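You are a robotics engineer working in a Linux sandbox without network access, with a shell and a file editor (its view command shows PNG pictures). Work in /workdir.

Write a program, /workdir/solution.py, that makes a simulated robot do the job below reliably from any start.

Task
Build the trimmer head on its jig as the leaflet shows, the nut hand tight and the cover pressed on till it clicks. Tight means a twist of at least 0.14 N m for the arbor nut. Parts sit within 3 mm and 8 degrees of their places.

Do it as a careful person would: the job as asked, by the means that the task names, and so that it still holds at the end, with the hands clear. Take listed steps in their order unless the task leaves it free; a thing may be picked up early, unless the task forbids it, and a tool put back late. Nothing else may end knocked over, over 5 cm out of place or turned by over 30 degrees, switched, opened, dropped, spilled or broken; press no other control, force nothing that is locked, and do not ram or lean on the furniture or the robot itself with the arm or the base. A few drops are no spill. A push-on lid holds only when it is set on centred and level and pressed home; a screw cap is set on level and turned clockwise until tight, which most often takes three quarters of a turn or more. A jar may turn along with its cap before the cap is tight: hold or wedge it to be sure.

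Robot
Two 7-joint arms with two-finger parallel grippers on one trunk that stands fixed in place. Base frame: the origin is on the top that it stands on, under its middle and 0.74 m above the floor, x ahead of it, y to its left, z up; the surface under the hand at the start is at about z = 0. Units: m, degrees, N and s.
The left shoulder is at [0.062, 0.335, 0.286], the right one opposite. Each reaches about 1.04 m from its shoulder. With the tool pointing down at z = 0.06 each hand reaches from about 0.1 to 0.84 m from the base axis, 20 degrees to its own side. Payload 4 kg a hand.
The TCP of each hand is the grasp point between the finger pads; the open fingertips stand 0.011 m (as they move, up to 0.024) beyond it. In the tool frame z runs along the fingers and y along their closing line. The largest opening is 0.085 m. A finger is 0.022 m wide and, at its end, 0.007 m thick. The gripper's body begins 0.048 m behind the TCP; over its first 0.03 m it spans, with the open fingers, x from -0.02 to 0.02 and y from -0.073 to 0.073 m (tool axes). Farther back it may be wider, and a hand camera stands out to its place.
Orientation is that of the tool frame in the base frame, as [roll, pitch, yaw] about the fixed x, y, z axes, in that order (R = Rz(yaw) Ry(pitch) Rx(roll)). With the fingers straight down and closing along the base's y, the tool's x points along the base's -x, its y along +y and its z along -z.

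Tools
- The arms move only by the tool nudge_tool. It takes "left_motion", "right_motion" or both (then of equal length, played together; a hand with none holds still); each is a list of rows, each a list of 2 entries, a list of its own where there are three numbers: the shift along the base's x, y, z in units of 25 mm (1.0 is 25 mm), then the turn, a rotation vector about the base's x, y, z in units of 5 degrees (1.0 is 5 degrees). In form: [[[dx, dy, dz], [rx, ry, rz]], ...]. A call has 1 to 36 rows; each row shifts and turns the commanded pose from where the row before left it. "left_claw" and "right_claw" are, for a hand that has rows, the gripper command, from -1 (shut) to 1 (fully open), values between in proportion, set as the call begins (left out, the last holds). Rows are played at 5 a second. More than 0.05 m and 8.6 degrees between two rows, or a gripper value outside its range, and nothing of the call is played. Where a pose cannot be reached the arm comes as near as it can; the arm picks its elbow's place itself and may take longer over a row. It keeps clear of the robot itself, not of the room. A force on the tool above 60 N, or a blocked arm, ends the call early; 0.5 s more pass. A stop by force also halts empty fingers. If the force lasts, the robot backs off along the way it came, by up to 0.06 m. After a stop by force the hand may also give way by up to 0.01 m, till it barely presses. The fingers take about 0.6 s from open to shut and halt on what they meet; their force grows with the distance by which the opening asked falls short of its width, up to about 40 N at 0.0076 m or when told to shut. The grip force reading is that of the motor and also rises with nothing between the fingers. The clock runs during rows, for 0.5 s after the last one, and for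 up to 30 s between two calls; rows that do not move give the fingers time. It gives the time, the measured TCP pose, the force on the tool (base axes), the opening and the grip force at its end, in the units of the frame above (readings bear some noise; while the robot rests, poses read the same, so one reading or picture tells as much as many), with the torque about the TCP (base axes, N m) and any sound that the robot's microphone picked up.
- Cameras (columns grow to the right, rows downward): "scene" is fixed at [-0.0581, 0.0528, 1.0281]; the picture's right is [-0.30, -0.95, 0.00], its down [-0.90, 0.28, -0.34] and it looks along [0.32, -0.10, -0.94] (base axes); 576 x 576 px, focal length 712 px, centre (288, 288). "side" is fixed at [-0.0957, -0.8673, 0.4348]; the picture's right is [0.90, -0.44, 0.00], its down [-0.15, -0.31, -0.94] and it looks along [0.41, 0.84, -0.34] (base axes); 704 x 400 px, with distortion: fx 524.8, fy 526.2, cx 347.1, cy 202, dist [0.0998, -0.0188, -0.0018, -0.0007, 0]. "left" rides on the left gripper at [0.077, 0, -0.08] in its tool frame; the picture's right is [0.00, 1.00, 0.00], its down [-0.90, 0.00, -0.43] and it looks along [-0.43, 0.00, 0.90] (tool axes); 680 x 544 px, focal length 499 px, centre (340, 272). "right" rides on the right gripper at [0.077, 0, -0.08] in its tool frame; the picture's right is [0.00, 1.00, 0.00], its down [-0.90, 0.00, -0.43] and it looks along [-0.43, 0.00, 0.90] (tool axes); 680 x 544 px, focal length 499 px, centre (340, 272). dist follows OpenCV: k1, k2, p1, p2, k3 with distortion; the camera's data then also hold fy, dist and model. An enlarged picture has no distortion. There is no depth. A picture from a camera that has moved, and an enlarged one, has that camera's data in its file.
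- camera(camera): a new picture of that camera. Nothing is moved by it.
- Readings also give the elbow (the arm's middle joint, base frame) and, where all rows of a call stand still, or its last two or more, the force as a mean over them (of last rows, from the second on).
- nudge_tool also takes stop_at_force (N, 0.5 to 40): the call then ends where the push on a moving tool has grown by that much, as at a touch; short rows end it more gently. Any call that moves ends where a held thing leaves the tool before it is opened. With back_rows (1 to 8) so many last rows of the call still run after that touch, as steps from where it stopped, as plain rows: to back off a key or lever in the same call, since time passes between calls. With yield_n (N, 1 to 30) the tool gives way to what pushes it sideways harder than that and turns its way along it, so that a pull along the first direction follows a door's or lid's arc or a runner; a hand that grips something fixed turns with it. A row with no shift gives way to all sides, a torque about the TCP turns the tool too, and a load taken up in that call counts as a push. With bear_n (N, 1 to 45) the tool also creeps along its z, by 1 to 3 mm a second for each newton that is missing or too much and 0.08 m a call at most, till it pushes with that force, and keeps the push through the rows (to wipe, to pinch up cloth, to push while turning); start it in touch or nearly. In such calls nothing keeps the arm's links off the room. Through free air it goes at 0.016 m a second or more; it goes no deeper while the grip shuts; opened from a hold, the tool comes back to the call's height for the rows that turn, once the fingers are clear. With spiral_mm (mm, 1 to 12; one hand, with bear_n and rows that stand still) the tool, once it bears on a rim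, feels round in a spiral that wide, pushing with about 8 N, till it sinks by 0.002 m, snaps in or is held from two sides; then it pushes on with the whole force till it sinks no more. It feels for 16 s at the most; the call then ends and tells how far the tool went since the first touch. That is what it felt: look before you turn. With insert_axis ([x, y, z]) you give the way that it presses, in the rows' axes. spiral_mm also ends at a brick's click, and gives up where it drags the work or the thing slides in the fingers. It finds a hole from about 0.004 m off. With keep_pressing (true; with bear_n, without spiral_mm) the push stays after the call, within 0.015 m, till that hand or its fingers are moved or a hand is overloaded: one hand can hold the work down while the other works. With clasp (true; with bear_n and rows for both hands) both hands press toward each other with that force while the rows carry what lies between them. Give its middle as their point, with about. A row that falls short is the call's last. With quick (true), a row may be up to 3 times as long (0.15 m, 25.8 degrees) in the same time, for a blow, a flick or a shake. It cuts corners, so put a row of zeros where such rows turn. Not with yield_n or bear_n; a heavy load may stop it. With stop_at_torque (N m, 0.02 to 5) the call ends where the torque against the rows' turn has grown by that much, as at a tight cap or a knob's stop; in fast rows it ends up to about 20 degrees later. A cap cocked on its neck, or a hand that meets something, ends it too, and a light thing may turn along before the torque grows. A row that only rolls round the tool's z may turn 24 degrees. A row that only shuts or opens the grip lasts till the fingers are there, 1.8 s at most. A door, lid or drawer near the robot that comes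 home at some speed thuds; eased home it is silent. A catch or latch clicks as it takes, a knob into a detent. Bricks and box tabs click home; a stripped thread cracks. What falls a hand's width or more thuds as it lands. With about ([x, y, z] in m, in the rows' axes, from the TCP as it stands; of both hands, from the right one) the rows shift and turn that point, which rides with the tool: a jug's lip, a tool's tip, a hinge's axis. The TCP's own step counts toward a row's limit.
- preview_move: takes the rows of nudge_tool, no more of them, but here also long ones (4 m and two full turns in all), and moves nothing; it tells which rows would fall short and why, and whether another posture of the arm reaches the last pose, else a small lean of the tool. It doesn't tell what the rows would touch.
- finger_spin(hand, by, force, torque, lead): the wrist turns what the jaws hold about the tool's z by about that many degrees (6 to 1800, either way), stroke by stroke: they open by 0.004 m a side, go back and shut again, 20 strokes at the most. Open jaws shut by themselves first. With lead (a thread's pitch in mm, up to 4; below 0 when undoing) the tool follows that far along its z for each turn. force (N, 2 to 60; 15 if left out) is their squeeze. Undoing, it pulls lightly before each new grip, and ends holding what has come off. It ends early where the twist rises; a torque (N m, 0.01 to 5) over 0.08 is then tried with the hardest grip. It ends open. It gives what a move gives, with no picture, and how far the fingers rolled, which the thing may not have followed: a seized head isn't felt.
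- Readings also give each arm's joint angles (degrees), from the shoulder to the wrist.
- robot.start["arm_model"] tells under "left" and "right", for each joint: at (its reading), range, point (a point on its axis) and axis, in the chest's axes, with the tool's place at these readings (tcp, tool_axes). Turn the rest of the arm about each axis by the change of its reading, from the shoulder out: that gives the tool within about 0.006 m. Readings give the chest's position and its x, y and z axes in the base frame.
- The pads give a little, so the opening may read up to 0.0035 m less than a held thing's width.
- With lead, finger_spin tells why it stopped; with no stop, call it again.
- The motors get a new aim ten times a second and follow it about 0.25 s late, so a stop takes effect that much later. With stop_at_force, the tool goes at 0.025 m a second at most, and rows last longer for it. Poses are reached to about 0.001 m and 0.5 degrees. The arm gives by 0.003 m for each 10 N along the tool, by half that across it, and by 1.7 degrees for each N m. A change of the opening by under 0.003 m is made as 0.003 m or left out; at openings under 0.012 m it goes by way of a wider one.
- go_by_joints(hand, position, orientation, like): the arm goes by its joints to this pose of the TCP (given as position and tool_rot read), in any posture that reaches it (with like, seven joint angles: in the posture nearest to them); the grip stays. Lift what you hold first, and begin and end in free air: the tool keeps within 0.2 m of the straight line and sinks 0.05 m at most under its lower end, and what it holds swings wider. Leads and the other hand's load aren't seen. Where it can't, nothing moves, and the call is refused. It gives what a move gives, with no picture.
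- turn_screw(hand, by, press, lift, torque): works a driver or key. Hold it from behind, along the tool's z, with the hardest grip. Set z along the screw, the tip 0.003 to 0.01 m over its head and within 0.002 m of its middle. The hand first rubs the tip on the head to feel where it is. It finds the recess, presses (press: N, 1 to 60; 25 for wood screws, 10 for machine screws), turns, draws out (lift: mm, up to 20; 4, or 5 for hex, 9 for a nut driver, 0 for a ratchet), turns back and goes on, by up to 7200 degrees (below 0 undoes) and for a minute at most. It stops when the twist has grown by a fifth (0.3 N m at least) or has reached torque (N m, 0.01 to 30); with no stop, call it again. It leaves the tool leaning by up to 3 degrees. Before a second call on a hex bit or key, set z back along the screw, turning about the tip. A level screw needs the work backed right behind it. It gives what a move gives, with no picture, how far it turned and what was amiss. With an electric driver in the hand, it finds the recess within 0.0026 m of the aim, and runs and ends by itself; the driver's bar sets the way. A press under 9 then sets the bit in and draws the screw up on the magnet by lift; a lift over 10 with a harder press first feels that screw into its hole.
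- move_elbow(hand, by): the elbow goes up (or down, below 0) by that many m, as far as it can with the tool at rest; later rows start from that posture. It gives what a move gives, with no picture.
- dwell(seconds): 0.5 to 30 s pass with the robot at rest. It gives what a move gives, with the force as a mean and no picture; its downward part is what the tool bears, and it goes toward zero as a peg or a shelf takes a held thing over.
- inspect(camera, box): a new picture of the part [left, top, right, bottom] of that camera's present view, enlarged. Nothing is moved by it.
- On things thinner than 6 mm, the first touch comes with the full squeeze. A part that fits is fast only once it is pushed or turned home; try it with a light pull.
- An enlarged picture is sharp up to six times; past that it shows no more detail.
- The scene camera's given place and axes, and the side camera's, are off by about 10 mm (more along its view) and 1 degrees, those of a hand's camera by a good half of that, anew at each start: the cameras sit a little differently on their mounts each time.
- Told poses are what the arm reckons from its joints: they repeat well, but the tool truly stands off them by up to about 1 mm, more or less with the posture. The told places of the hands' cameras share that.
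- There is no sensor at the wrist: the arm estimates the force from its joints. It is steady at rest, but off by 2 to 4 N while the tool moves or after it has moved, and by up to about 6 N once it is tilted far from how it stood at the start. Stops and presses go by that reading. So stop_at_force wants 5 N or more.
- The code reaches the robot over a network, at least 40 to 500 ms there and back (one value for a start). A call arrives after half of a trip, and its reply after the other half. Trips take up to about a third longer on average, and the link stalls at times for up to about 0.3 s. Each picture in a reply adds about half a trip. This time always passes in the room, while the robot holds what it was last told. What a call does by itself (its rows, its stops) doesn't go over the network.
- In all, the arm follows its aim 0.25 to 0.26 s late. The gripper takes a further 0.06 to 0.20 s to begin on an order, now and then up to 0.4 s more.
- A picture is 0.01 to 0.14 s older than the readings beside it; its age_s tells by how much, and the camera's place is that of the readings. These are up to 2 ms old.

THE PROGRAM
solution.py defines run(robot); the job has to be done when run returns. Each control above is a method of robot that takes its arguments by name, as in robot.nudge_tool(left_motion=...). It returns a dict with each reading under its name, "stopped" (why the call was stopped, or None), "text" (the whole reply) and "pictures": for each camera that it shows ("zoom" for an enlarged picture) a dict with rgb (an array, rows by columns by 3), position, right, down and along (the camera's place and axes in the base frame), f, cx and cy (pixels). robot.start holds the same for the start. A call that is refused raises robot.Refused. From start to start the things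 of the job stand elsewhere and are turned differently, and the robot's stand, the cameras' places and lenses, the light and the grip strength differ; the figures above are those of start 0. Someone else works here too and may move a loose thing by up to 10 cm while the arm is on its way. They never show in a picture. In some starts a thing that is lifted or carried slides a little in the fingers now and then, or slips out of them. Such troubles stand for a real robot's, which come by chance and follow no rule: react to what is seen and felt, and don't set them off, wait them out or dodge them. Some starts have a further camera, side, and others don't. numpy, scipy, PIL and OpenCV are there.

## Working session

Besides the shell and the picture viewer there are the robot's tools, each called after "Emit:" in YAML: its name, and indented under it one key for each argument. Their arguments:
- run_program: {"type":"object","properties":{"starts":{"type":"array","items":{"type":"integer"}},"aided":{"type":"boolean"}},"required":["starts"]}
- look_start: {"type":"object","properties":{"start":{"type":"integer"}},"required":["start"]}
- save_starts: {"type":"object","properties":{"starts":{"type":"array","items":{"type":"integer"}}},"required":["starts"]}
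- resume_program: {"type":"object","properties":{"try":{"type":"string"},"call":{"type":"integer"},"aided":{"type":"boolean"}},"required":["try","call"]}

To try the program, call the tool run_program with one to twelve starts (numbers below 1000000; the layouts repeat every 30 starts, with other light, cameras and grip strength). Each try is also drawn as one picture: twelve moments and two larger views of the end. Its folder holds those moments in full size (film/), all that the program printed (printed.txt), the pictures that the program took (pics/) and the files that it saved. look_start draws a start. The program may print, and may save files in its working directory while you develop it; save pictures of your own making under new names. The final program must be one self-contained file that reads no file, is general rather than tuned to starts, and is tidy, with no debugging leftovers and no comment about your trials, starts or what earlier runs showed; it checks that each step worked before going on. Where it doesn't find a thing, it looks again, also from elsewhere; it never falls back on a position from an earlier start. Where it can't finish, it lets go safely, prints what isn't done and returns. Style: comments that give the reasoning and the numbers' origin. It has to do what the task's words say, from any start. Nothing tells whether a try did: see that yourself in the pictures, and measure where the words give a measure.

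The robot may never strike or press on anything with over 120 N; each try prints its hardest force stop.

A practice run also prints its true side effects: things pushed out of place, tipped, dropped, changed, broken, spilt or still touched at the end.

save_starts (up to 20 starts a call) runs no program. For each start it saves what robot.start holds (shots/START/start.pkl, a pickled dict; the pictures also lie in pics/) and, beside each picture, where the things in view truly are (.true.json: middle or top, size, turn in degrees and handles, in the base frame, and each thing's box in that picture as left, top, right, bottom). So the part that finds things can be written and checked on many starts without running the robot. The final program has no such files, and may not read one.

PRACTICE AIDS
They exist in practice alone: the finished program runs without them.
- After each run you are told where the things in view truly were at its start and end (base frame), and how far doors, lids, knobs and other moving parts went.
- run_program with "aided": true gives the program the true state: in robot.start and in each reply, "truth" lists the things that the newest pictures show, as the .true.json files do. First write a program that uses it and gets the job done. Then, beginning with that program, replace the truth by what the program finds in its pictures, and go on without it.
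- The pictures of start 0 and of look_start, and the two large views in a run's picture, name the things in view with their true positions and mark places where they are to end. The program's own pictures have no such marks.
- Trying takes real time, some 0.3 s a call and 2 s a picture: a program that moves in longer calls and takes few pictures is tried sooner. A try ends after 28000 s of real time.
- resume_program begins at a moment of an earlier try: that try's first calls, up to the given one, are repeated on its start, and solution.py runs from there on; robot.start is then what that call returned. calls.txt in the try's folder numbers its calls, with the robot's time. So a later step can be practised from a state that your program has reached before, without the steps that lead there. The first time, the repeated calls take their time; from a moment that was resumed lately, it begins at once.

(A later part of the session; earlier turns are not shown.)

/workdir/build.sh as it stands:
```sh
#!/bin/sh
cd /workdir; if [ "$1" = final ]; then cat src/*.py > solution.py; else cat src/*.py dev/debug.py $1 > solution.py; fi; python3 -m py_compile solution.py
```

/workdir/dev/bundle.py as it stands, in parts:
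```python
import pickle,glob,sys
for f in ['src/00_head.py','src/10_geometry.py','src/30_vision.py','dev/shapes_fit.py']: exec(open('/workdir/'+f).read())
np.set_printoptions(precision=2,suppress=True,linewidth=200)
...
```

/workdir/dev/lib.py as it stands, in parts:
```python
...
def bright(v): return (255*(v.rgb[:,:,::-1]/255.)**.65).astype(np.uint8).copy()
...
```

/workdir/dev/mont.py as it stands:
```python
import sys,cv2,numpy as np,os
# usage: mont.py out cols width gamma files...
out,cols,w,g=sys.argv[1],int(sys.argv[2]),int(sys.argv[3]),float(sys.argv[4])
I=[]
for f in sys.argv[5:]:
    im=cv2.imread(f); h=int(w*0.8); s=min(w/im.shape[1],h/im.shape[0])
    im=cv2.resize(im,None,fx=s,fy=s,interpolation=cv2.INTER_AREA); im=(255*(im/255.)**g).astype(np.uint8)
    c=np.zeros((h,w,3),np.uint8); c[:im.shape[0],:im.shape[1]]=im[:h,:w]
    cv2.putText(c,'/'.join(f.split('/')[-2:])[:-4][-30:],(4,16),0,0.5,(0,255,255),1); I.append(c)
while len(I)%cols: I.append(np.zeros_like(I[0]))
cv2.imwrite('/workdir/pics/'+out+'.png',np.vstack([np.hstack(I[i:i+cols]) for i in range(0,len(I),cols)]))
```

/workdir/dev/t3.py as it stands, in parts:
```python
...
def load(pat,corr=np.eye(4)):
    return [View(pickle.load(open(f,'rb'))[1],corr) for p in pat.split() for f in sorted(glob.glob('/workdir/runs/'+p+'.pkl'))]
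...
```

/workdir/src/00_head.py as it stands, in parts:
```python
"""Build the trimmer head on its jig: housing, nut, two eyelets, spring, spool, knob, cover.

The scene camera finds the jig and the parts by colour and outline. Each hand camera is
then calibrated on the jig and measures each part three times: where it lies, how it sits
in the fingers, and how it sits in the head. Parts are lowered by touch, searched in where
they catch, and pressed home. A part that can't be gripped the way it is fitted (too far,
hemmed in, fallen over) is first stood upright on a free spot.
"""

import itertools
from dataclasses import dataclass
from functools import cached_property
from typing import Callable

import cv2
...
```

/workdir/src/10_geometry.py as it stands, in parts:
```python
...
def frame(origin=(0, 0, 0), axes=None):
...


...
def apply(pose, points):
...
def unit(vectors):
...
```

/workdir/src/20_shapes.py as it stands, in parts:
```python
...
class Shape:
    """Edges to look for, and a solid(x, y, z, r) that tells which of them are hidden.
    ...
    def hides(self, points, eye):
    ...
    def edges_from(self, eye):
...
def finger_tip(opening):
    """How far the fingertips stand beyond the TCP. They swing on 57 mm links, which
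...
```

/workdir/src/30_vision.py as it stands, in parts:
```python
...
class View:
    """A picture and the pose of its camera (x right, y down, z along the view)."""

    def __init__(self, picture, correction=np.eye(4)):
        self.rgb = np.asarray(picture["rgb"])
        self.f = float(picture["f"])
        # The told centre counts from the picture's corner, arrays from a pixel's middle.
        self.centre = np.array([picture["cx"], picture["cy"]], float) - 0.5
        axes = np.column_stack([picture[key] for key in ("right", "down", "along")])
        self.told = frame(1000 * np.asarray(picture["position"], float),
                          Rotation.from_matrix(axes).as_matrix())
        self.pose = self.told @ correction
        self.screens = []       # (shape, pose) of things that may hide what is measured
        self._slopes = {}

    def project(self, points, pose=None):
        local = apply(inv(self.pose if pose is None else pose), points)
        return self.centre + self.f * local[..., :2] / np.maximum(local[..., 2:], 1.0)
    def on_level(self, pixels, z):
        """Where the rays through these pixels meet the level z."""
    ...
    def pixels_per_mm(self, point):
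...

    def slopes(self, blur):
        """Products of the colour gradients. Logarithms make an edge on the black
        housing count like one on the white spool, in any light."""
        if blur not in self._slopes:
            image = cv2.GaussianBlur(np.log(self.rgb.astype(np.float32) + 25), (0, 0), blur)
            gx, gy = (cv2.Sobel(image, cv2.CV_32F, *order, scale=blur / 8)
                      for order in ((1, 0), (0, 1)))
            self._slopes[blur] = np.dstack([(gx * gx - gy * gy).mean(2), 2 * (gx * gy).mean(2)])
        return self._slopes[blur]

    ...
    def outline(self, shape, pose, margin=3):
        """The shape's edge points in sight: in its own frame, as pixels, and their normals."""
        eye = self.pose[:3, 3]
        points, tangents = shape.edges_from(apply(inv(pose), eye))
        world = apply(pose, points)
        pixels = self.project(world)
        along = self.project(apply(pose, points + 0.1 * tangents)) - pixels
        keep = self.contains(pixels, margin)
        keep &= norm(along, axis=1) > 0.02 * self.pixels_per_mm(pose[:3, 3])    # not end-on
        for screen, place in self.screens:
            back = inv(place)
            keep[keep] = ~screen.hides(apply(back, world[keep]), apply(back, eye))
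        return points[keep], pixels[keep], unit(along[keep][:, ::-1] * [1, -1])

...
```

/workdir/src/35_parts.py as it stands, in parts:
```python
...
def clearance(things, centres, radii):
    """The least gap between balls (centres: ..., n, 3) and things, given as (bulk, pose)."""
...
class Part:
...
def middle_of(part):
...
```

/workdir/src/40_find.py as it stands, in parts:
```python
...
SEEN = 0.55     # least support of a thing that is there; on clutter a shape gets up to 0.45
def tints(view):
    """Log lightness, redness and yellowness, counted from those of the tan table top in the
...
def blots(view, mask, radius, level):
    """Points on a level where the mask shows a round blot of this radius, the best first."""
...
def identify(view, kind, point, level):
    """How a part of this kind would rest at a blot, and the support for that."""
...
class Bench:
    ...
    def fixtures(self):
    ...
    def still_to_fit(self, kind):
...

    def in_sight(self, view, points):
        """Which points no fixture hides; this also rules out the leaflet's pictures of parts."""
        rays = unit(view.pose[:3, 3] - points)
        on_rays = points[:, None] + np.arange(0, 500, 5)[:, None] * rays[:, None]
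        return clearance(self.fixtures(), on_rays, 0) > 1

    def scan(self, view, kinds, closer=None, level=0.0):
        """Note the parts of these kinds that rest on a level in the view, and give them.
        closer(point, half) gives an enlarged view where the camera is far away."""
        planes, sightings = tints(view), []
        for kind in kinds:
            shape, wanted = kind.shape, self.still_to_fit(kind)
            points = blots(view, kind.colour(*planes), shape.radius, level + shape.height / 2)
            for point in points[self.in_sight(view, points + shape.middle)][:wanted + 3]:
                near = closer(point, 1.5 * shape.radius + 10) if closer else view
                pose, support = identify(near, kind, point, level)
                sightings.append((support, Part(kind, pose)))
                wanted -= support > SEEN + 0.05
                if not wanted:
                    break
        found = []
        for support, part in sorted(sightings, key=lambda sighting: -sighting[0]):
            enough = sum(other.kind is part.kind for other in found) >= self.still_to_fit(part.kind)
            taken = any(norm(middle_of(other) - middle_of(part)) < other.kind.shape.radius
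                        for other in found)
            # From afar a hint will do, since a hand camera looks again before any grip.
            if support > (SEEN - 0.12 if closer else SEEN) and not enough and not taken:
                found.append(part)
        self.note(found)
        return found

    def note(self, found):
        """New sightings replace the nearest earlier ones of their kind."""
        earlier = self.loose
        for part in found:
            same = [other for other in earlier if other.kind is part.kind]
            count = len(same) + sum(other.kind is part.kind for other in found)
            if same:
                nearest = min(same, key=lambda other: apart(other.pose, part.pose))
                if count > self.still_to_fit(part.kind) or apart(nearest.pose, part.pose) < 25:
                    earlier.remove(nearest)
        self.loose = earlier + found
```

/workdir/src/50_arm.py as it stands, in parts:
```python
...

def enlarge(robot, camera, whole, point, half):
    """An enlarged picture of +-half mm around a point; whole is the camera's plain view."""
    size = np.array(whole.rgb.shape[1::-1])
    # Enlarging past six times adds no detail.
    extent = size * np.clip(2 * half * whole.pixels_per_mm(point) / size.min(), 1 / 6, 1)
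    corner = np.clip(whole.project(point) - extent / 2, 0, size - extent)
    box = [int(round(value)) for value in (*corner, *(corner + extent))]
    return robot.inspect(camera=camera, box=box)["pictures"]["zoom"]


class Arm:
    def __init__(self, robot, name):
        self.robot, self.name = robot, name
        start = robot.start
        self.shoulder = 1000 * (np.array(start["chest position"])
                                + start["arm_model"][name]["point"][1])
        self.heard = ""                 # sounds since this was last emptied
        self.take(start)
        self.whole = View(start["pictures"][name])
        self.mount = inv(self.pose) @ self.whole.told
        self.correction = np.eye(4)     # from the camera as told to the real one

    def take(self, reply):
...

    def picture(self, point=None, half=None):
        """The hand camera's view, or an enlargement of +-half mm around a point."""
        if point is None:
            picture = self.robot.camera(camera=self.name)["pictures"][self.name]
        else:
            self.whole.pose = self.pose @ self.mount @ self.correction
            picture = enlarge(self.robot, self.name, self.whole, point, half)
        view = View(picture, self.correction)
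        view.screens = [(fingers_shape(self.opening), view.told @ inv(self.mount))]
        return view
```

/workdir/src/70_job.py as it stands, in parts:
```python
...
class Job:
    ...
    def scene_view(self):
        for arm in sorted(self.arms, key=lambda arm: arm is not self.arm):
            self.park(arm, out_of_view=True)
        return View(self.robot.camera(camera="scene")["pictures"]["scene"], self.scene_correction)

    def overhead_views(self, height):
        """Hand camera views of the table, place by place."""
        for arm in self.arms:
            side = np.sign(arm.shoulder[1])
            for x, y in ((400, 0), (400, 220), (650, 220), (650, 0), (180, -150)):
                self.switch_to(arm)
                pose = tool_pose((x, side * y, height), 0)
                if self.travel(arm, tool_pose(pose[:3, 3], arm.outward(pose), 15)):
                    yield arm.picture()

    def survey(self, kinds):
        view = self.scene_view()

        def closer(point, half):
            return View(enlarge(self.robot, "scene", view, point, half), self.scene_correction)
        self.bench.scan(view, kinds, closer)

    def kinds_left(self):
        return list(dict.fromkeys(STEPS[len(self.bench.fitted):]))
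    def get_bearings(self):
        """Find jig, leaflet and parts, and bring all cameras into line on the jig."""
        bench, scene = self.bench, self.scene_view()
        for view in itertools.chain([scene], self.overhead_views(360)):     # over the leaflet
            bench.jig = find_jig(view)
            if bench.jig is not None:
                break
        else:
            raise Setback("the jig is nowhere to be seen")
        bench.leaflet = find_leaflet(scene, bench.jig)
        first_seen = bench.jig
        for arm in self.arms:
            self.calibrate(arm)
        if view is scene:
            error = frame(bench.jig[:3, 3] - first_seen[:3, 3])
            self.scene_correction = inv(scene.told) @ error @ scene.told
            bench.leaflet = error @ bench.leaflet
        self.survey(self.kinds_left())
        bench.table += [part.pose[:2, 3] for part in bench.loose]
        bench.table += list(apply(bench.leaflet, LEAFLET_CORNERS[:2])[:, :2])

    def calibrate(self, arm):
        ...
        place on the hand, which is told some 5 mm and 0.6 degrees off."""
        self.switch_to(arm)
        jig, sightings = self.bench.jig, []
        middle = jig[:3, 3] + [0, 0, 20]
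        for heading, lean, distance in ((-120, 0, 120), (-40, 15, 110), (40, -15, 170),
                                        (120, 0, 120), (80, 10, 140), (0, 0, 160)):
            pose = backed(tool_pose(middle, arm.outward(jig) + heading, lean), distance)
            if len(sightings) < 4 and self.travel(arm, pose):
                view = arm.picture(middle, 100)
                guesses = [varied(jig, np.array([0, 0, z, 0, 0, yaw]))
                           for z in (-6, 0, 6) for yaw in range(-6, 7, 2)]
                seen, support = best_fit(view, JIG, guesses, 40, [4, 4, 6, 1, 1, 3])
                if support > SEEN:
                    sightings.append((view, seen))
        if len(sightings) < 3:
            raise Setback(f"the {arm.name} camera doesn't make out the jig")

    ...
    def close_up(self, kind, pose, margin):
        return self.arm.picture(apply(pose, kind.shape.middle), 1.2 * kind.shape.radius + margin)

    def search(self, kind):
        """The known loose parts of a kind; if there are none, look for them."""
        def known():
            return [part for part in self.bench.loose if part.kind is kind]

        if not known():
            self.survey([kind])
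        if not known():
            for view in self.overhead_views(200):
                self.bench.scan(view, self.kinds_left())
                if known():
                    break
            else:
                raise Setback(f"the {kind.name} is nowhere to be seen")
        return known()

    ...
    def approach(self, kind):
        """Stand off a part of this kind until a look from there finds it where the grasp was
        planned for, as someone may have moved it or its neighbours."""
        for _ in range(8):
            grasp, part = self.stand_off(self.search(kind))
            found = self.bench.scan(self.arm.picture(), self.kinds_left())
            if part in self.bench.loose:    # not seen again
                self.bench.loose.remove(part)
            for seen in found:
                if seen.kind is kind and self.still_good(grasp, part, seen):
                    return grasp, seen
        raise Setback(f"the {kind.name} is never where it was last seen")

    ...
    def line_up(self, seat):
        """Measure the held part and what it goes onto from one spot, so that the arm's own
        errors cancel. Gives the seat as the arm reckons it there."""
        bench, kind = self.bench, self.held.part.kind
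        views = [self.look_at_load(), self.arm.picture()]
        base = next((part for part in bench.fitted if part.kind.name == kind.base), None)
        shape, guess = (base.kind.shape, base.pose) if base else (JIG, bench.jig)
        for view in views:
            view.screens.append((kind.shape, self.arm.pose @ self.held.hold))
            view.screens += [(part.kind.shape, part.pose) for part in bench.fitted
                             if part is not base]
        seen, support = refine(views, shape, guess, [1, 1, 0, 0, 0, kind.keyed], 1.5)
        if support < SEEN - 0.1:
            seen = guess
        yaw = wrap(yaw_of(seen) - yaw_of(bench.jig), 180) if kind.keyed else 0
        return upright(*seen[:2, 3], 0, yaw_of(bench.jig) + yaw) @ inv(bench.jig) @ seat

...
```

```bash
cd /workdir && tail -n +16 runs/021_start26/log.txt | cut -c1-330; ls runs/021_start26
```

```text
. r 52.2 travel/move [ 500.5 -333.7 438.9] h-0 t0 F [ 2. -0. -1.] w85.2
scan hou(404,195)0.71 nut(286,243)0.86 eye(212,-224)0.84 eye(380,59)0.71 spr(159,94)0.64 spo(324,-89)0.80 kno(269,151)0.74 cov(519,-170)0.53 -> ['nut', 'eye', 'spo', 'kno', 'hou', 'eye', 'spr', 'cov'] 3.6s #1
. l 61.4 travel/move [381.4 149.6 131.4] h-27 t0 F [ 0. -1. 0.] w21.3
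grasp housing left cost 0 open 21 fits stands [ -0. -49.4 42.3]
scan hou(405,193)0.83 nutF(170,95)0.52 nutF(154,93)0.67 eye(380,58)0.77 kno(269,150)0.91 -> ['kno', 'hou', 'eye', 'nut'] 3.1s #2
. l 65.5 add/move [382.1 149.9 66. ] h-28 t0 F [-1. 0. 1.] w21.3
fit take housing [404.8 192.4 0. 0. 0. 62.4] 0.86 #3
. l 66.6 settle/move [382.6 148.1 66.8] h-28 t0 F [-1. -0. 0.] w21.3
. l 68.2 add/feel [381.8 148.7 41.9] h-28 t0 F [ 0. -0. 0.] w21.3
. l 69.9 set_jaws/stay [381.7 148.6 42.1] h-28 t0 F [-0. -0. 0.] w5.1
. l 71.9 add/move [381.7 149.1 97.8] h-28 t0 F [-1. -1. -2.] w5.1
load [ -0.1 49.4 -41.9 0.2 -0.1 89.9] 0.81 #4
. l 75.5 travel/move [254.2 49.2 122.3] h-90 t0 F [-0. -0. -1.] w5.1
load [ -0.1 49.4 -41.9 0.1 -0.1 90. ] 0.74 #5
seat [0.2 0.4 0. 0. 0. 0.2]
. l 77.2 settle/move [256.8 51.4 112. ] h-90 t0 F [-0. -2. -1.] w5.1
. l 78.0 settle/move [256.3 49.5 111.9] h-90 t0 F [-1. 0. -1.] w5.1
. l 78.8 settle/move [255.1 50.6 111.5] h-90 t0 F [-1. -1. -2.] w5.1
. l 82.3 lower/feel [256.4 50.4 86.9] h-90 t0 F [ 0. -1. 2.] w5.1 {'stopped': 'touch'}
lowered True gap -0.0 [ 0.6 -0.1]
. l 84.3 push_home/stay [256.1 50.3 86.4] h-90 t0 F [-4. -0. 10.] w5.1
. l 86.4 set_jaws/stay [255.9 50.6 86.5] h-90 t0 F [-0. -1. 1.] w14.7
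. l 87.2 let_go/move [256.2 51.1 126.4] h-90 t0 F [ 1. 1. -2.] w14.7
fit check_seated housing [305.3 50.6 44.9 0. -0. 0.1] 0.84 #6
FITTED housing
SETBACK stand_off no hand can get at the nut
SETBACK add no hand can get at the nut
. l 89.2 set_jaws/stay [256.1 51.1 125.9] h-90 t0 F [-0. 1. -2.] w22.8
. l 90.0 recover/move [256.7 51.1 170.1] h-90 t0 F [-0. -0. -2.] w22.8
SETBACK stand_off no hand can get at the nut
SETBACK add no hand can get at the nut
. l 91.8 set_jaws/stay [255.9 51.6 169.3] h-90 t0 F [ 0. -1. 1.] w30.9
. l 92.6 recover/move [257.2 51.6 213.9] h-90 t0 F [ 0. -2. -1.] w30.9
SETBACK stand_off no hand can get at the nut
SETBACK add no hand can get at the nut
. l 94.4 set_jaws/stay [256.3 51.8 213.6] h-90 t0 F [ 0. -2. 1.] w38.7
. l 95.2 recover/move [256.8 51.7 258.4] h-90 t0 F [-0. -0. -1.] w38.7
SETBACK stand_off no hand can get at the nut
SETBACK add no hand can get at the nut
. l 97.0 set_jaws/stay [256.7 51.7 258.1] h-90 t0 F [-0. -0. -1.] w46.8
. l 97.8 recover/move [257. 51.8 302. ] h-90 t0 F [-0. -1. -1.] w46.8
calls.txt
d001_scan.jpg
d002_scan.jpg
d003_take_housing.jpg
d004_load.jpg
d005_load.jpg
d006_check_seated_housing.jpg
film
film.png
log.txt
pics
printed.txt
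solution.py
```

```bash
cd /workdir && python3 dev/mont.py a 2 680 1 runs/021_start26/d001_scan.jpg runs/021_start26/d002_scan.jpg
```

```text
(no output)
```

View /workdir/pics/a.png

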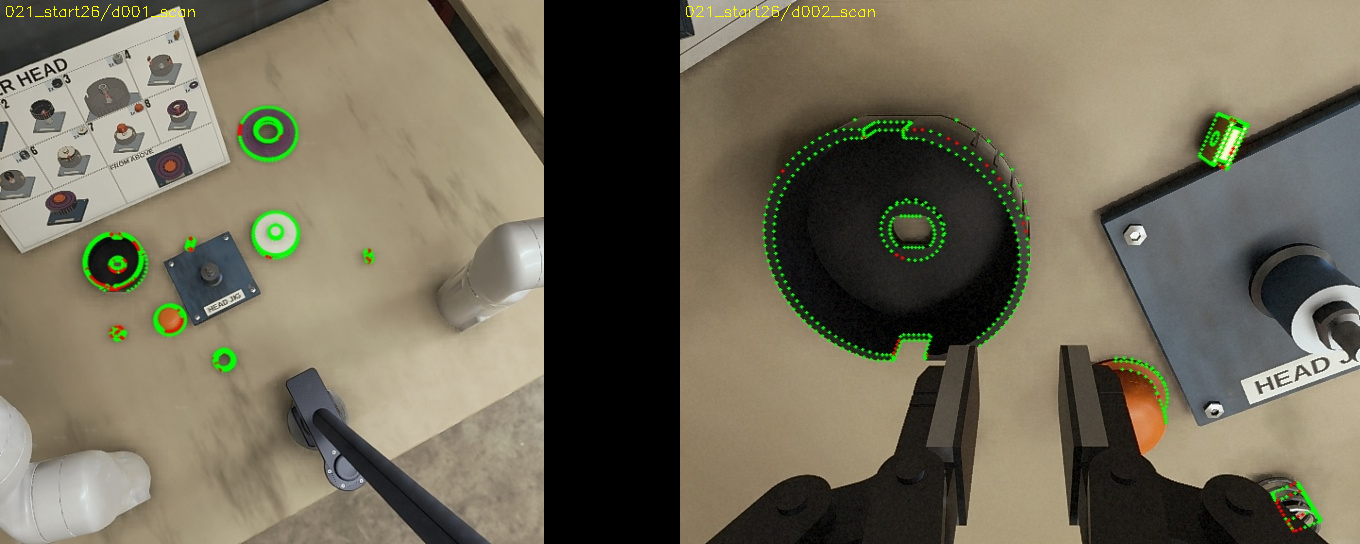

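```bash
cd /workdir && cat dev/lib.py && ls runs/021_start26/pics | head -50 && cat runs/021_start26/pics/*_left.json | head -40
```

```text
import pickle,glob,sys,json,time,os
for f in sorted(glob.glob('/workdir/src/*.py')): exec(compile(open(f).read(),f,'exec'))
np.set_printoptions(precision=2,suppress=True,linewidth=200)
TRUTH={int(k):v for k,v in json.load(open('/workdir/truth30.json')).items()}
def bright(v): return (255*(v.rgb[:,:,::-1]/255.)**.65).astype(np.uint8).copy()
def draw(v,items,name=None):
    im=bright(v)
    for sh,pose in items:
        P,N,Q,d=v.match(sh,pose,3); px=v.project(apply(pose,P))
        for p,dd in zip(px,d): cv2.circle(im,tuple(int(round(a*16)) for a in p),18,(0,255,0) if dd<1.5 else (0,0,255),-1,cv2.LINE_AA,4)
    if name: cv2.imwrite(f'/workdir/pics/{name}.png',im)
    return im
000_left.json
000_left.png
000_right.json
000_right.png
000_scene.json
000_scene.png
000_side.json
000_side.png
005_scene.json
005_scene.png
009_zoom.json
009_zoom.png
012_zoom.json
012_zoom.png
016_zoom.json
016_zoom.png
019_zoom.json
019_zoom.png
025_zoom.json
025_zoom.png
029_zoom.json
029_zoom.png
032_zoom.json
032_zoom.png
036_zoom.json
036_zoom.png
040_scene.json
040_scene.png
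041_zoom.json
041_zoom.png
042_zoom.json
042_zoom.png
043_zoom.json
043_zoom.png
044_zoom.json
044_zoom.png
045_zoom.json
045_zoom.png
046_zoom.json
046_zoom.png
047_zoom.json
047_zoom.png
048_zoom.json
048_zoom.png
049_zoom.json
049_zoom.png
050_zoom.json
050_zoom.png
051_zoom.json
051_zoom.png
{"position": [0.342, 0.1938, 0.4342], "right": [-0.0017, 1.0, -0.0003], "down": [0.9029, 0.0017, 0.4299], "along": [0.4299, 0.0004, -0.9029], "f": 498.8, "cx": 340.0, "cy": 272.0, "age_s": 0.033}{"position": [0.4479, 0.1154, 0.2122], "right": [-0.4553, -0.8904, -0.0052], "down": [-0.804, 0.4086, 0.4322], "along": [-0.3827, 0.2009, -0.9018], "f": 498.8, "cx": 340.0, "cy": 272.0, "age_s": 0.049}{"position": [0.255, -0.0249, 0.2032], "right": [-1.0, -0.002, 0.0038], "down": [-0.0002, 0.9044, 0.4268], "along": [-0.0044, 0.4267, -0.9043], "f": 498.8, "cx": 340.0, "cy": 272.0, "age_s": 0.025}
```

```bash
cd /workdir && cat >> dev/lib.py <<'E'
def load_view(path, corr=None):
    j=json.load(open(path.replace('.png','.json'))); j['rgb']=cv2.imread(path)[:,:,::-1].copy()
    return View(j) if corr is None else View(j, frame(corr[:3], Rotation.from_euler('xyz',corr[3:],True).as_matrix()))
MOUNT=frame((77,0,-80),Rotation.from_matrix(np.column_stack([[0,1,0],[-.9035,0,-.4286],[-.4286,0,.9035]])).as_matrix())
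E
cat > dev/t6.py <<'E'
exec(open('/workdir/dev/lib.py').read())
def fingers_shape(opening):
    tip = finger_tip(opening)
    def solid(x, y, z, _):
        out, back = abs(y) - opening / 2, tip - z
        pad = (abs(x) < 11.7) & (back > -0.7) & (out > -0.2) & (out < 8.5 + back / 3)
        link = (abs(x) < 19) & (back > 38) & (out>2) & (abs(y) < 55 + opening / 4)
        return pad | link
    return Shape(opening / 2 + 70, 0, [], solid)
fs=sorted(glob.glob('runs/021_start26/pics/*_left.png')); ims=[]
for f,o in zip(fs,(85,21.3,5.1)):
    v=load_view(f,[1.5,-4.9,-6.1,-.3,-.4,.1]); tool=v.told@inv(MOUNT); im=bright(v)
    px=np.stack(np.meshgrid(np.arange(0,680,8.),np.arange(0,544,8.)),-1).reshape(-1,2)
    P=v.on_level(px,0); h=fingers_shape(o).hides(apply(inv(tool),P),apply(inv(tool),v.pose[:3,3]))
    for p in px[h]: cv2.circle(im,(int(p[0]),int(p[1])),1,(0,0,255),-1)
    ims.append(im[250:])
cv2.imwrite('pics/a.png',np.vstack(ims))
E
python3 dev/t6.py
```

```text
(no output)
```

View /workdir/pics/a.png

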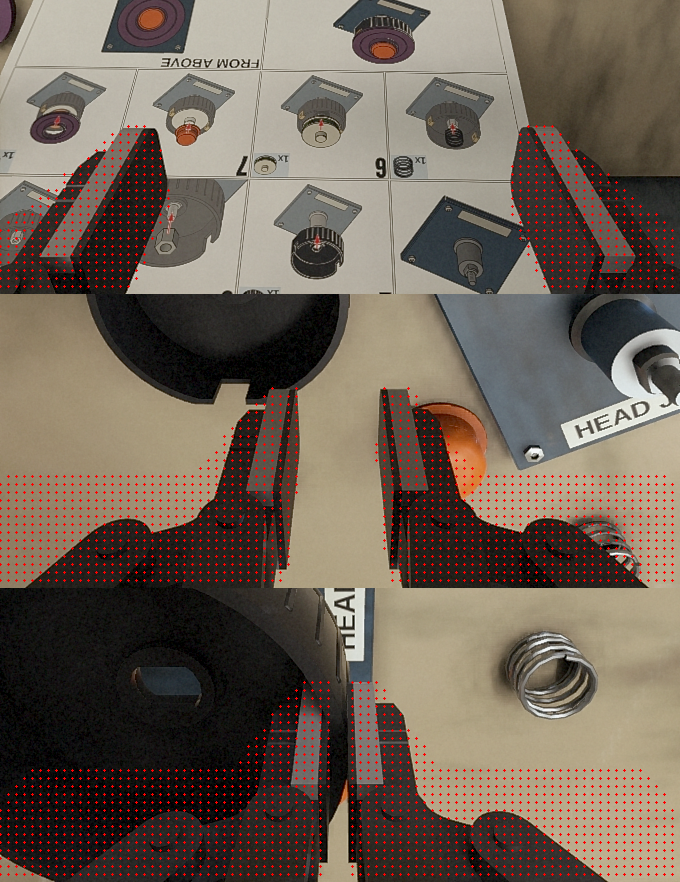

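```bash
cd /workdir && cat > dev/ed.py <<'E'
def sub(p, *pairs):
    p='/workdir/'+p; s=open(p).read()
    for a,b in zip(pairs[::2],pairs[1::2]):
        assert s.count(a)==1, (s.count(a), a)
        s=s.replace(a,b)
    open(p,'w').write(s)
def between(p, a, b, new):
    p='/workdir/'+p; s=open(p).read(); assert s.count(a)==1,(s.count(a),a); i=s.index(a); j=s.index(b,i+1) if b else len(s)
    open(p,'w').write(s[:i]+new+s[j:])
E
python3 - <<'E'
exec(open('dev/ed.py').read())
between('src/20_shapes.py','''    def solid(x, y, z, _):
        out = abs(y) - opening''',None,'''    def solid(x, y, z, _):
        out, back = abs(y) - opening / 2, tip - z
        pads = (abs(x) < 11.7) & (back > -0.7) & (out > -0.2) & (out < 8.5 + back / 3)
        return pads | (abs(x) < 19) & (back > 43) & (out > 2)
    return Shape(opening / 2 + 70, 0, [], solid)


''')
sub('src/30_vision.py','''    """A picture and the pose of its camera (x right, y down, z along the view)."""

    def __init__(self, picture, correction=np.eye(4)):
''','''    """A picture and the pose of its camera (x right, y down, z along the view).

    correction leads from the camera as told to the real one; inspect(box) takes an
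    enlarged picture, for as long as the camera stays where it is.
    """

    def __init__(self, picture, correction=np.eye(4), inspect=None):
        self.correction, self.inspect = correction, inspect
''','''    def slopes(self, blur):''','''    def closer(self, point, half):
        """A new, enlarged view of +-half mm around a point; past six times there is no gain."""
        size = np.array(self.rgb.shape[1::-1])
        extent = size * np.clip(2 * half * self.pixels_per_mm(point) / size.min(), 1 / 6, 1)
        corner = np.clip(self.project(point) - extent / 2, 0, size - extent)
        box = [int(round(value)) for value in (*corner, *(corner + extent))]
        view = View(self.inspect(box=box)["pictures"]["zoom"], self.correction)
        view.screens = list(self.screens)
        return view

    def unscreened(self, points):
        shown = np.ones(len(points), bool)
        for screen, place in self.screens:
            back = inv(place)
            shown[shown] = ~screen.hides(apply(back, points[shown]), apply(back, self.pose[:3, 3]))
        return shown

    def slopes(self, blur):''','''        eye = self.pose[:3, 3]
        points, tangents = shape.edges_from(apply(inv(pose), eye))
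''','''        points, tangents = shape.edges_from(apply(inv(pose), self.pose[:3, 3]))
''','''        for screen, place in self.screens:
            back = inv(place)
            keep[keep] = ~screen.hides(apply(back, world[keep]), apply(back, eye))
''','''        keep[keep] = self.unscreened(world[keep])
''')
between('src/50_arm.py','def enlarge(','class Arm:','')
between('src/50_arm.py','    def picture(self',None,'''    def view_of(self, picture):
        view = View(picture, self.correction, partial(self.robot.inspect, camera=self.name))
        view.pose = self.pose @ self.mount @ self.correction
        view.screens = [(fingers_shape(self.opening), self.pose)]
        return view

    def look(self):
        return self.view_of(self.robot.camera(camera=self.name)["pictures"][self.name])

    def look_at(self, point, half):
        """An enlargement of +-half mm around a point. To aim it takes the lens's data only."""
        return self.view_of(self.robot.start["pictures"][self.name]).closer(point, half)


''')
sub('src/50_arm.py','''        self.whole = View(start["pictures"][name])
        self.mount = inv(self.pose) @ self.whole.told
        self.correction = np.eye(4)     # from the camera as told to the real one
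''','''        self.mount = inv(self.pose) @ View(start["pictures"][name]).told
        self.correction = np.eye(4)
''')
sub('src/00_head.py','import cached_property','import cached_property, partial')
between('src/40_find.py','    def in_sight(self','    def note(self','''    def in_sight(self, view, points):
        """Which points nothing hides; this also rules out the leaflet's pictures of parts."""
        rays = unit(view.pose[:3, 3] - points)
        on_rays = points[:, None] + np.arange(0, 500, 5)[:, None] * rays[:, None]
        return (clearance(self.fixtures(), on_rays, 0) > 1) & view.unscreened(points)

    def sighting(self, view, kind, point, level):
        """Try a shape at a blot; gives by how much its support suffices, and the part. Half
        hidden things can mimic others, so what isn't expected there is looked at closely."""
        half = 1.5 * kind.shape.radius + 10
        if view.pixels_per_mm(point) < 1:   # a hint will do: a hand looks again before it grips
            pose, support = identify(view.closer(point, half), kind, point, level)
            return support - SEEN + 0.12, Part(kind, pose)
        pose, support = identify(view, kind, point, level)
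        expected = any(part.kind is kind and norm((part.pose - pose)[:3, 3]) < 8
                       for part in self.loose)
        if support > SEEN - 0.1 and not (expected and support > SEEN):
            point = apply(pose, kind.shape.middle)
            pose, support = identify(view.closer(point, half), kind, point, level)
        return support - SEEN, Part(kind, pose)

    def scan(self, view, kinds, level=0.0):
        """Note the parts of these kinds that rest on a level in the view, and give them."""
        planes, sightings = tints(view), []
        for kind in kinds:
            shape, wanted = kind.shape, self.still_to_fit(kind)
            points = blots(view, kind.colour(*planes), shape.radius, level + shape.height / 2)
            for point in points[self.in_sight(view, points + shape.middle)][:wanted + 3]:
                sightings.append(self.sighting(view, kind, point, level))
                wanted -= sightings[-1][0] > 0.15
                if not wanted:
                    break
        found = []
        for surplus, part in sorted(sightings, key=lambda sighting: -sighting[0]):
            enough = sum(other.kind is part.kind for other in found) >= self.still_to_fit(part.kind)
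            taken = any(norm(middle_of(other) - middle_of(part)) < other.kind.shape.radius
                        for other in found)
            if surplus > 0 and not enough and not taken:
                found.append(part)
        self.note(found)
        return found

''')
sub('src/70_job.py','''        return View(self.robot.camera(camera="scene")["pictures"]["scene"], self.scene_correction)
''','''        return View(self.robot.camera(camera="scene")["pictures"]["scene"], self.scene_correction,
                    partial(self.robot.inspect, camera="scene"))
''','yield arm.picture()','yield arm.look()','''    def survey(self, kinds):
        view = self.scene_view()

        def closer(point, half):
            return View(enlarge(self.robot, "scene", view, point, half), self.scene_correction)
        self.bench.scan(view, kinds, closer)

''','','self.survey(self.kinds_left())','bench.scan(self.scene_view(), self.kinds_left())','self.survey([kind])','self.bench.scan(self.scene_view(), [kind])',
'arm.picture(middle, 100)','arm.look_at(middle, 100)','self.arm.picture(apply(','self.arm.look_at(apply(','scan(self.arm.picture(),','scan(self.arm.look(),','self.arm.picture()]','self.arm.look()]')
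E
./build.sh; grep -n "picture(" src/*.py
```

```text
(no output)
```

Emit:
run_program:
  starts: [26]

```text
start 26: the program ran to its end; ended at 488 s after 240 calls; force stops 0; side effects: none; picture: runs/022_start26/film.png
truly, at the start (base frame, m): head housing middle [0.405, 0.192, 0.018], turned -28.0 degrees; line eyelet middle [0.38, 0.058, 0.008], turned 47.0 degrees; line eyelet middle [0.211, -0.222, 0.008], turned 74.0 degrees; head spring middle [0.158, 0.094, 0.012], turned 90.0 degrees; wound spool middle [0.323, -0.089, 0.018], turned 12.0 degrees; bump knob middle [0.27, 0.149, 0.014], turned 5.0 degrees; arbor nut middle [0.288, 0.24, 0.008], turned -133.0 degrees; head cover middle [0.519, -0.173, 0.01], turned 100.0 degrees; leaflet middle [0.597, 0.127, 0.133], turned -91.0 degrees
truly, at the end (base frame, m): head housing middle [0.305, 0.05, 0.063], turned -89.0 degrees; line eyelet middle [0.304, 0.098, 0.073], turned 91.0 degrees; line eyelet middle [0.305, 0.003, 0.073], turned 91.0 degrees; head spring middle [0.305, 0.05, 0.061], turned 101.0 degrees; wound spool middle [0.305, 0.05, 0.071], turned 13.0 degrees; bump knob middle [0.305, 0.05, 0.091], turned 6.0 degrees; arbor nut middle [0.305, 0.05, 0.061], turned -139.0 degrees; head cover middle [0.305, 0.05, 0.086], turned 100.0 degrees; leaflet middle [0.597, 0.127, 0.133], turned -91.0 degrees
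The trimmer head is built.
```

```bash
cd /workdir; tail -n +40 runs/022_start26/log.txt | cut -c1-250
```

```text
. l 96.2 travel/move [499.3 335.5 439.8] h-0 t0 F [-1. 0. 0.] w14.7
. r 100.4 travel/move [285.2 243.4 117.9] h77 t0 F [-0. -1. -0.] w35.7
grasp nut right cost 0 open 35 fits stands [ 0. 0. 28.2]
scan nut(253,83)0.42 nut(288,241)0.93 kno(271,149)0.89 -> ['nut', 'kno'] 1.8s #7
. r 103.6 add/move [288.1 239.4 46.4] h78 t0 F [ 2. -0. -0.] w35.7
fit take nut [287.7 240.3 0. 0. 0. 17.9] 0.98 #8
. r 105.3 add/feel [288. 240.8 28.3] h78 t0 F [ 0. 0. -0.] w35.7
. r 107.1 set_jaws/stay [287.9 241. 28.4] h78 t0 F [ 0. 0. -0.] w18.9
. r 109.1 add/move [288.1 240.9 83.7] h78 t0 F [ 2. -0. -1.] w18.9
load [ -0.5 -0.3 -28.5 0.5 -0. -59.8] 0.94 #9
. r 112.9 travel/move [304.9 51. 108.7] h75 t0 F [1. 0. 0.] w18.9
load [ -0.6 -0.3 -28.5 0.3 0. -59.8] 0.85 #10
seat [ 0.2 -0.5 0. 0. 0. 0. ]
. r 114.4 settle/move [305.4 50.9 99.1] h75 t0 F [ 0. -0. 1.] w18.9
. r 115.2 settle/move [304.4 50.5 98.9] h75 t1 F [ 0. 0. -0.] w18.9
. r 117.4 lower/feel [304.9 50.6 89.1] h75 t0 F [ 2. -0. 1.] w18.9 {'stopped': 'touch'}
lowered True gap 7.6 [-0. 0.]
. r 179.7 fit/screw_on [304.7 49.7 87. ] h-155 t0 F [ 1. -0. 1.] w29.1 {'fingers rolled': '950.0', 'strokes': '6'}
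. r 249.5 fit/screw_on [304.7 50. 84.8] h-155 t1 F [ 1. -1. -2.] w29.1 {'fingers rolled': '900.0', 'strokes': '6'}
. r 286.5 fit/screw_on [304.7 49.9 84.4] h-48 t1 F [ 1. -1. -0.] w29.1 {'stopped': 'the twist at the wrist rose to the torque asked for', 'fingers rolled': '296.0', 'strokes': '4'}
. r 287.9 set_jaws/stay [304.7 49.9 84.3] h-48 t1 F [ 1. -1. -0.] w29.1
. r 288.8 let_go/move [304.7 49.6 128.5] h-48 t1 F [ 1. 0. -1.] w29.1
fit check_seated nut [304.6 50.2 52.4 -0.1 -0.3 11.6] 0.95 #11
FITTED nut
. r 293.3 travel/move [ 500.2 -334.9 440.8] h0 t0 F [ 2. -1. 0.] w29.1
. l 298.0 travel/move [ 213.9 -223.3 120.1] h-16 t0 F [-0. -0. 3.] w22.8
grasp eyelet left cost 1 open 23 fits stands [-0. 0. 29.3]
scan eye(211,-222)0.78 -> ['eye'] 0.9s #12
. l 300.8 add/move [ 210.5 -222.5 46.4] h-17 t0 F [-0. 1. 1.] w22.8
fit take eyelet [ 211.5 -222.5 0. 0. 0. 163.8] 1.00 #13
. l 301.9 settle/move [ 211.1 -222.1 45.4] h-16 t0 F [ 0. -0. 2.] w22.8
. l 303.3 add/feel [ 212.1 -223.1 29.6] h-16 t0 F [-1. 0. 2.] w22.8
. l 304.9 set_jaws/stay [ 211.7 -222.4 30. ] h-16 t0 F [-1. 0. 2.] w7.2
. l 306.9 add/move [ 211.7 -222.6 85. ] h-16 t0 F [-1. -1. 1.] w7.2
load [ -0.2 0.1 -29.5 -1. 0.2 179.8] 0.83 #14
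. l 310.3 travel/move [305.3 3.1 124.2] h1 t1 F [-1. -1. 1.] w7.2
load [ -0.1 0.1 -29.4 -0.8 0.1 179.6] 0.78 #15
seat [ 0.1 -0.7 0. 0. 0. 0.2]
. l 311.8 settle/move [305.3 2.8 113. ] h1 t1 F [-1. -0. 1.] w7.2
. l 312.6 settle/move [305.8 3.9 114. ] h1 t1 F [-0. 0. 0.] w7.2
. l 313.4 settle/move [304.8 3.4 112.8] h1 t1 F [-1. 1. 1.] w7.2
. l 316.0 lower/feel [306.1 3.3 95. ] h1 t1 F [-1. -1. 4.] w7.2
lowered True gap 0.6 [ 0.7 -0.1]
. l 318.1 push_home/stay [306.1 3.1 95. ] h1 t1 F [-2. 2. 12.] w7.2
. l 320.3 set_jaws/stay [306.1 3.3 95. ] h1 t1 F [-1. -0. 3.] w16.8
. l 321.3 let_go/move [306.6 3.9 135. ] h1 t1 F [-0. -1. 1.] w16.8
fit check_seated eyelet [ 305.6 2.7 65.4 0.2 0. -178.8] 0.93 #16
FITTED eyelet
. l 324.0 travel/move [403.9 36.3 121.4] h-42 t15 F [-2. -1. 1.] w22.8
grasp eyelet left cost 141 open 23 stands [-0.3 0. 36. ]
scan eye(380,58)0.83 kno(269,151)0.60 -> ['eye', 'kno'] 2.8s #17
. l 327.7 add/move [389. 48.6 45.7] h-43 t15 F [-1. 0. 2.] w22.8
fit take eyelet [379.8 58. 0. 0. 0. 136.6] 0.99 #18
. l 329.2 add/feel [386.9 52.2 35.2] h-43 t15 F [ 0. -1. 2.] w22.8
. l 331.1 set_jaws/stay [386.8 52.1 35.1] h-43 t15 F [-1. -0. 2.] w7.2
. l 333.1 add/move [392.2 46.8 90. ] h-43 t15 F [-2. -1. 0.] w7.2
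load [ -0. -0.3 -36.2 0.9 14.3 180. ] 0.80 #19
. l 335.0 travel/move [433.6 38.4 78.3] h-60 t15 F [-1. -1. 0.] w7.2
load [ 0.6 -0.3 -35.5 1.1 14.7 -179.9] 0.81 #20
. l 336.4 set_aside/move [433.8 39.7 41.2] h-60 t15 F [0. 0. 1.] w7.2
. l 337.9 set_aside/feel [433. 39.2 34.7] h-60 t15 F [-1. -1. 5.] w7.2
. l 339.5 set_jaws/stay [433.1 39.5 33.4] h-60 t15 F [-2. 0. 2.] w16.8
. l 340.3 let_go/move [437.6 29. 75.8] h-60 t15 F [0. 1. 0.] w16.8
. l 341.6 travel/move [429. 46.9 118.9] h-60 t0 F [-1. 1. 0.] w22.8
grasp eyelet left cost 0 open 23 fits stands [-0. 0. 29.3]
scan eye(429,47)0.72 -> ['eye'] 2.6s #21
. l 345.2 add/move [429.7 46.8 46.4] h-61 t0 F [-2. 1. 1.] w22.8
fit take eyelet [429.1 47. 0. 0. 0. 120.1] 0.98 #22
. l 346.2 settle/move [429.1 46.7 46.7] h-60 t0 F [-1. 0. 1.] w22.8
. l 347.7 add/feel [428.8 47.2 29. ] h-60 t0 F [-1. -1. 1.] w22.8
. l 349.3 set_jaws/stay [428.9 47.1 29. ] h-60 t0 F [-1. -1. 1.] w7.2
. l 351.3 add/move [428.3 47.4 83.9] h-60 t0 F [-0. -0. 0.] w7.2
load [ 0.5 -0. -28.5 -0.2 0. 179.9] 0.93 #23
. l 355.3 travel/move [303.9 98. 124. ] h0 t0 F [-0. -0. 1.] w7.2
load [ 0.6 0. -28.4 -0.2 -0. 180. ] 0.90 #24
seat [ 0.8 -0.1 0. 0. 0. -0. ]
. l 356.7 settle/move [302.8 98.9 111.9] h0 t0 F [0. 0. 1.] w7.2
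. l 357.6 settle/move [303.7 97.3 112.2] h0 t0 F [-1. 0. 1.] w7.2
. l 358.4 settle/move [302.6 98.3 112.4] h0 t1 F [-0. -0. 2.] w7.2
. l 361.2 lower/feel [303.4 98.7 93.9] h1 t0 F [-0. 0. 3.] w7.2
lowered True gap 0.5 [0.3 0.7]
. l 363.2 push_home/stay [303.5 98.7 93.9] h0 t0 F [-2. 1. 11.] w7.2
. l 365.3 set_jaws/stay [303.5 98.7 93.9] h1 t0 F [-0. 0. 1.] w16.8
. l 366.1 let_go/move [302.7 99. 134.2] h1 t0 F [-1. -1. 1.] w16.8
fit check_seated eyelet [ 304. 98.3 65.4 0.1 -0.2 -179.4] 0.97 #25
FITTED eyelet
. l 370.1 travel/move [498.5 336. 439.7] h0 t0 F [-1. 0. 2.] w16.8
. r 374.7 travel/move [160.4 92.8 120.3] h70 t0 F [ 1. -1. 1.] w50.1
grasp spring right cost 0 open 50 fits stands [-0. -0. 30.1]
scan spr(158,95)0.56 kno(269,150)0.81 -> ['kno', 'spr'] 1.8s #26
. r 378.3 add/move [157.3 95.4 52.7] h70 t0 F [ 0. -2. 0.] w50.1
fit take spring [158.1 94.7 0. 0. 0. 25.2] 0.91 #27
. r 379.4 settle/move [157.7 95.2 52.8] h76 t0 F [ 0. -1. 1.] w50.1
. r 381.0 add/feel [158.4 94.7 29.9] h75 t0 F [ 1. -1. 1.] w50.1
. r 382.8 set_jaws/stay [158.4 94.6 30. ] h75 t0 F [ 1. -1. 1.] w34.8
. r 384.7 add/move [158.4 94.3 84.8] h75 t0 F [ 0. -1. -1.] w34.8
load [ 0.1 -0.3 -30.4 0.3 -0.4 -50.2] 0.83 #28
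. r 388.2 travel/move [304.5 50.4 113. ] h81 t0 F [ 1. -0. -0.] w34.8
load [ -0.2 -0.4 -30.7 0.1 -0.1 -50.2] 0.86 #29
seat [-0.1 0. 0. 0. 0. -0. ]
. r 389.7 settle/move [304.1 49.9 103. ] h81 t0 F [ 2. -0. 2.] w34.8
. r 392.9 lower/feel [304.6 50.6 78.9] h81 t0 F [ 2. -1. 5.] w34.8
lowered True gap -0.8 [0.2 0.2]
. r 394.9 push_home/stay [304.7 50.7 78.8] h81 t0 F [ 1. -2. 13.] w34.8
. r 397.0 set_jaws/stay [304.6 50.5 78.8] h81 t0 F [ 1. -1. 2.] w44.4
. r 398.6 let_go/move [304.7 50.7 117.4] h81 t0 F [ 1. 1. -0.] w44.4
fit check_seated spring [304.6 49.7 49.5 0.9 0.6 139.1] 0.92 #30
FITTED spring
. r 401.3 travel/move [323.8 -89.8 138.7] h45 t0 F [ 1. -0. 0.] w40.5
grasp spool right cost 0 open 40 fits stands [ 0. 0. 48.5]
scan spo(323,-89)0.84 -> ['spo'] 0.2s #31
. r 402.9 add/move [322.7 -88.2 63.6] h45 t0 F [1. 1. 0.] w40.5
fit take spool [323.2 -88.6 0. 0. 0. 0. ] 0.76 #32
. r 404.7 add/feel [323.3 -88.5 48.4] h45 t0 F [ 1. 0. -1.] w40.5
. r 406.5 set_jaws/stay [323.2 -88.5 48.4] h45 t0 F [ 1. -0. -0.] w24.0
. r 408.5 add/move [323.2 -88.5 104.2] h45 t0 F [ 0. -1. -1.] w24.0
load [ -0.4 -0.3 -48.3 -0.4 0.4 -45.1] 0.80 #33
. r 411.9 travel/move [304.7 50.3 144.9] h45 t0 F [ 1. -1. -1.] w24.0
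load [ -0.3 -0.3 -48.3 -0.3 0.5 -45.1] 0.77 #34
seat [-0.5 -0. 0. 0. 0. 0. ]
. r 413.3 settle/move [304.9 50.1 132.7] h45 t0 F [ 1. 0. -1.] w24.0
. r 414.1 settle/move [304. 50.6 132.4] h46 t1 F [ 0. -1. -0.] w24.0
. r 415.7 settle/move [303.6 49.8 133.1] h45 t1 F [ 1. -0. -1.] w24.0
. r 418.5 lower/feel [303.7 50.3 118.2] h45 t1 F [ 0. -1. -1.] w24.0 {'stopped': 'touch'}
. r 427.0 lower/stay [304.2 47.6 102.4] h45 t2 F [-0. 1. 1.] w24.0 {'stopped': 'stopped in row 3 (right hand): it sank and bears again, or is held from two sides; the commanded pose is now the measured one', 'the right tool went si': '[0.0012, -0.003
lowered True gap 0.5 [ 0.6 -1.4]
. r 429.0 push_home/stay [304.6 48. 101.9] h45 t2 F [-2. -2. 10.] w24.0
. r 431.1 set_jaws/stay [304.6 47.8 102. ] h45 t2 F [ 0. 0. -0.] w33.6
. r 431.9 let_go/move [303.7 46.7 141.2] h45 t2 F [ 1. -1. 0.] w33.6
fit check_seated spool [304.5 48.5 53.4 0.1 0. 0. ] 0.78 #35
FITTED spool
. r 434.8 travel/move [269.3 149.5 115.9] h75 t0 F [1. 0. 1.] w60.9
grasp knob right cost 0 open 60 fits stands [ 0. 0. 26.9]
scan kno(270,149)0.78 -> ['kno'] 0.2s #36
. r 436.2 add/move [270.5 149.4 37.2] h75 t0 F [ 1. -0. -1.] w60.9
fit take knob [269.8 149.5 0. 0. 0. 0. ] 0.87 #37
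. r 437.6 add/feel [269.6 149.6 27.1] h75 t0 F [ 1. -1. -1.] w60.9
. r 439.5 set_jaws/stay [269.3 149.8 27. ] h75 t0 F [ 1. -1. 0.] w43.5
. r 441.5 add/move [268.9 149.6 81.7] h75 t0 F [ 2. -1. -0.] w43.5
load [ -0.2 -0.4 -26.8 0.2 -0.1 -75.2] 0.86 #38
. r 443.9 travel/move [305. 50.3 130.8] h76 t0 F [1. 0. 1.] w43.5
load [ -0.1 -0.3 -26.8 -0.3 -0.5 -75.2] 0.90 #39
seat [ 0.1 -1.5 -0. 0. 0. 0. ]
. r 445.4 settle/move [305.2 48.8 119.5] h76 t0 F [ 1. -1. 0.] w43.5
. r 447.3 lower/feel [305.3 49.1 113. ] h76 t0 F [-0. -1. 0.] w43.5 {'stopped': 'touch'}
lowered True gap 9.5 [0.5 0.3]
. r 449.3 push_home/stay [305.5 49.9 109.1] h76 t0 F [-0. -2. 10.] w43.5
. r 451.3 push_home/stay [305.7 50. 103.5] h76 t0 F [-2. -5. 24.] w43.5
. r 453.6 set_jaws/stay [305.5 49.8 103.6] h76 t0 F [1. 0. 0.] w54.3
. r 454.4 let_go/move [304.9 49.3 135.9] h76 t0 F [-1. -1. -0.] w54.3
fit check_seated knob [305.7 49.8 76.6 -0.1 -0.3 0. ] 0.89 #40
FITTED knob
. r 458.3 travel/move [ 518.8 -171.2 120. ] h15 t0 F [ 1. 0. -0.] w68.4
grasp cover right cost 0 open 68 fits stands [ 0. -0. 30.1]
scan cov(519,-173)0.73 -> ['cov'] 0.1s #41
. r 459.7 add/move [ 519.1 -172.1 45.5] h15 t0 F [ 0. -0. 0.] w68.4
fit take cover [ 519.1 -173.3 0. 0. 0. 0. ] 0.80 #42
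. r 460.8 settle/move [ 518.5 -173.4 45.2] h15 t0 F [ 0. -0. -1.] w68.4
. r 462.3 add/feel [ 519.7 -173.7 30.7] h15 t0 F [ 1. -0. 0.] w68.4
. r 464.1 set_jaws/stay [ 519.7 -173.9 30.6] h15 t0 F [ 0. -0. 0.] w51.6
. r 466.2 add/move [ 519.6 -173.7 85.9] h15 t0 F [ 0. -0. 0.] w51.6
load [ -0.4 -0.3 -30.6 0.1 0.1 -14.6] 0.92 #43
. r 471.0 travel/move [304.8 50.8 145.4] h15 t0 F [ 0. -1. -1.] w51.6
load [ -0.4 -0.3 -30.6 0.2 0.2 -14.6] 0.91 #44
seat [-0.4 -0. -0. 0. 0. 0. ]
. r 472.4 settle/move [304.5 50.9 134.1] h15 t1 F [ 1. -0. 0.] w51.6
. r 476.1 lower/feel [304.8 50.9 107.7] h15 t0 F [ 0. -1. 6.] w51.6
lowered True gap 1.1 [0.1 0.3]
. r 478.1 push_home/stay [304.9 51. 107.6] h15 t0 F [-0. -2. 12.] w51.6
. r 480.1 push_home/stay [305. 50.4 106.1] h15 t0 F [-3. -6. 24.] w51.6 {'heard': 'snap'}
. r 482.6 set_jaws/stay [305. 50.4 106.1] h15 t0 F [1. 1. 1.] w62.4
. r 483.4 let_go/move [304.2 51.6 138.8] h15 t0 F [ 2. -0. -1.] w62.4
fit check_seated cover [304.4 50. 75.7 0.1 0.2 0. ] 0.80 #45
FITTED cover
. r 487.6 travel/move [ 501.2 -335.1 439.6] h0 t0 F [ 2. -2. -0.] w62.4
```

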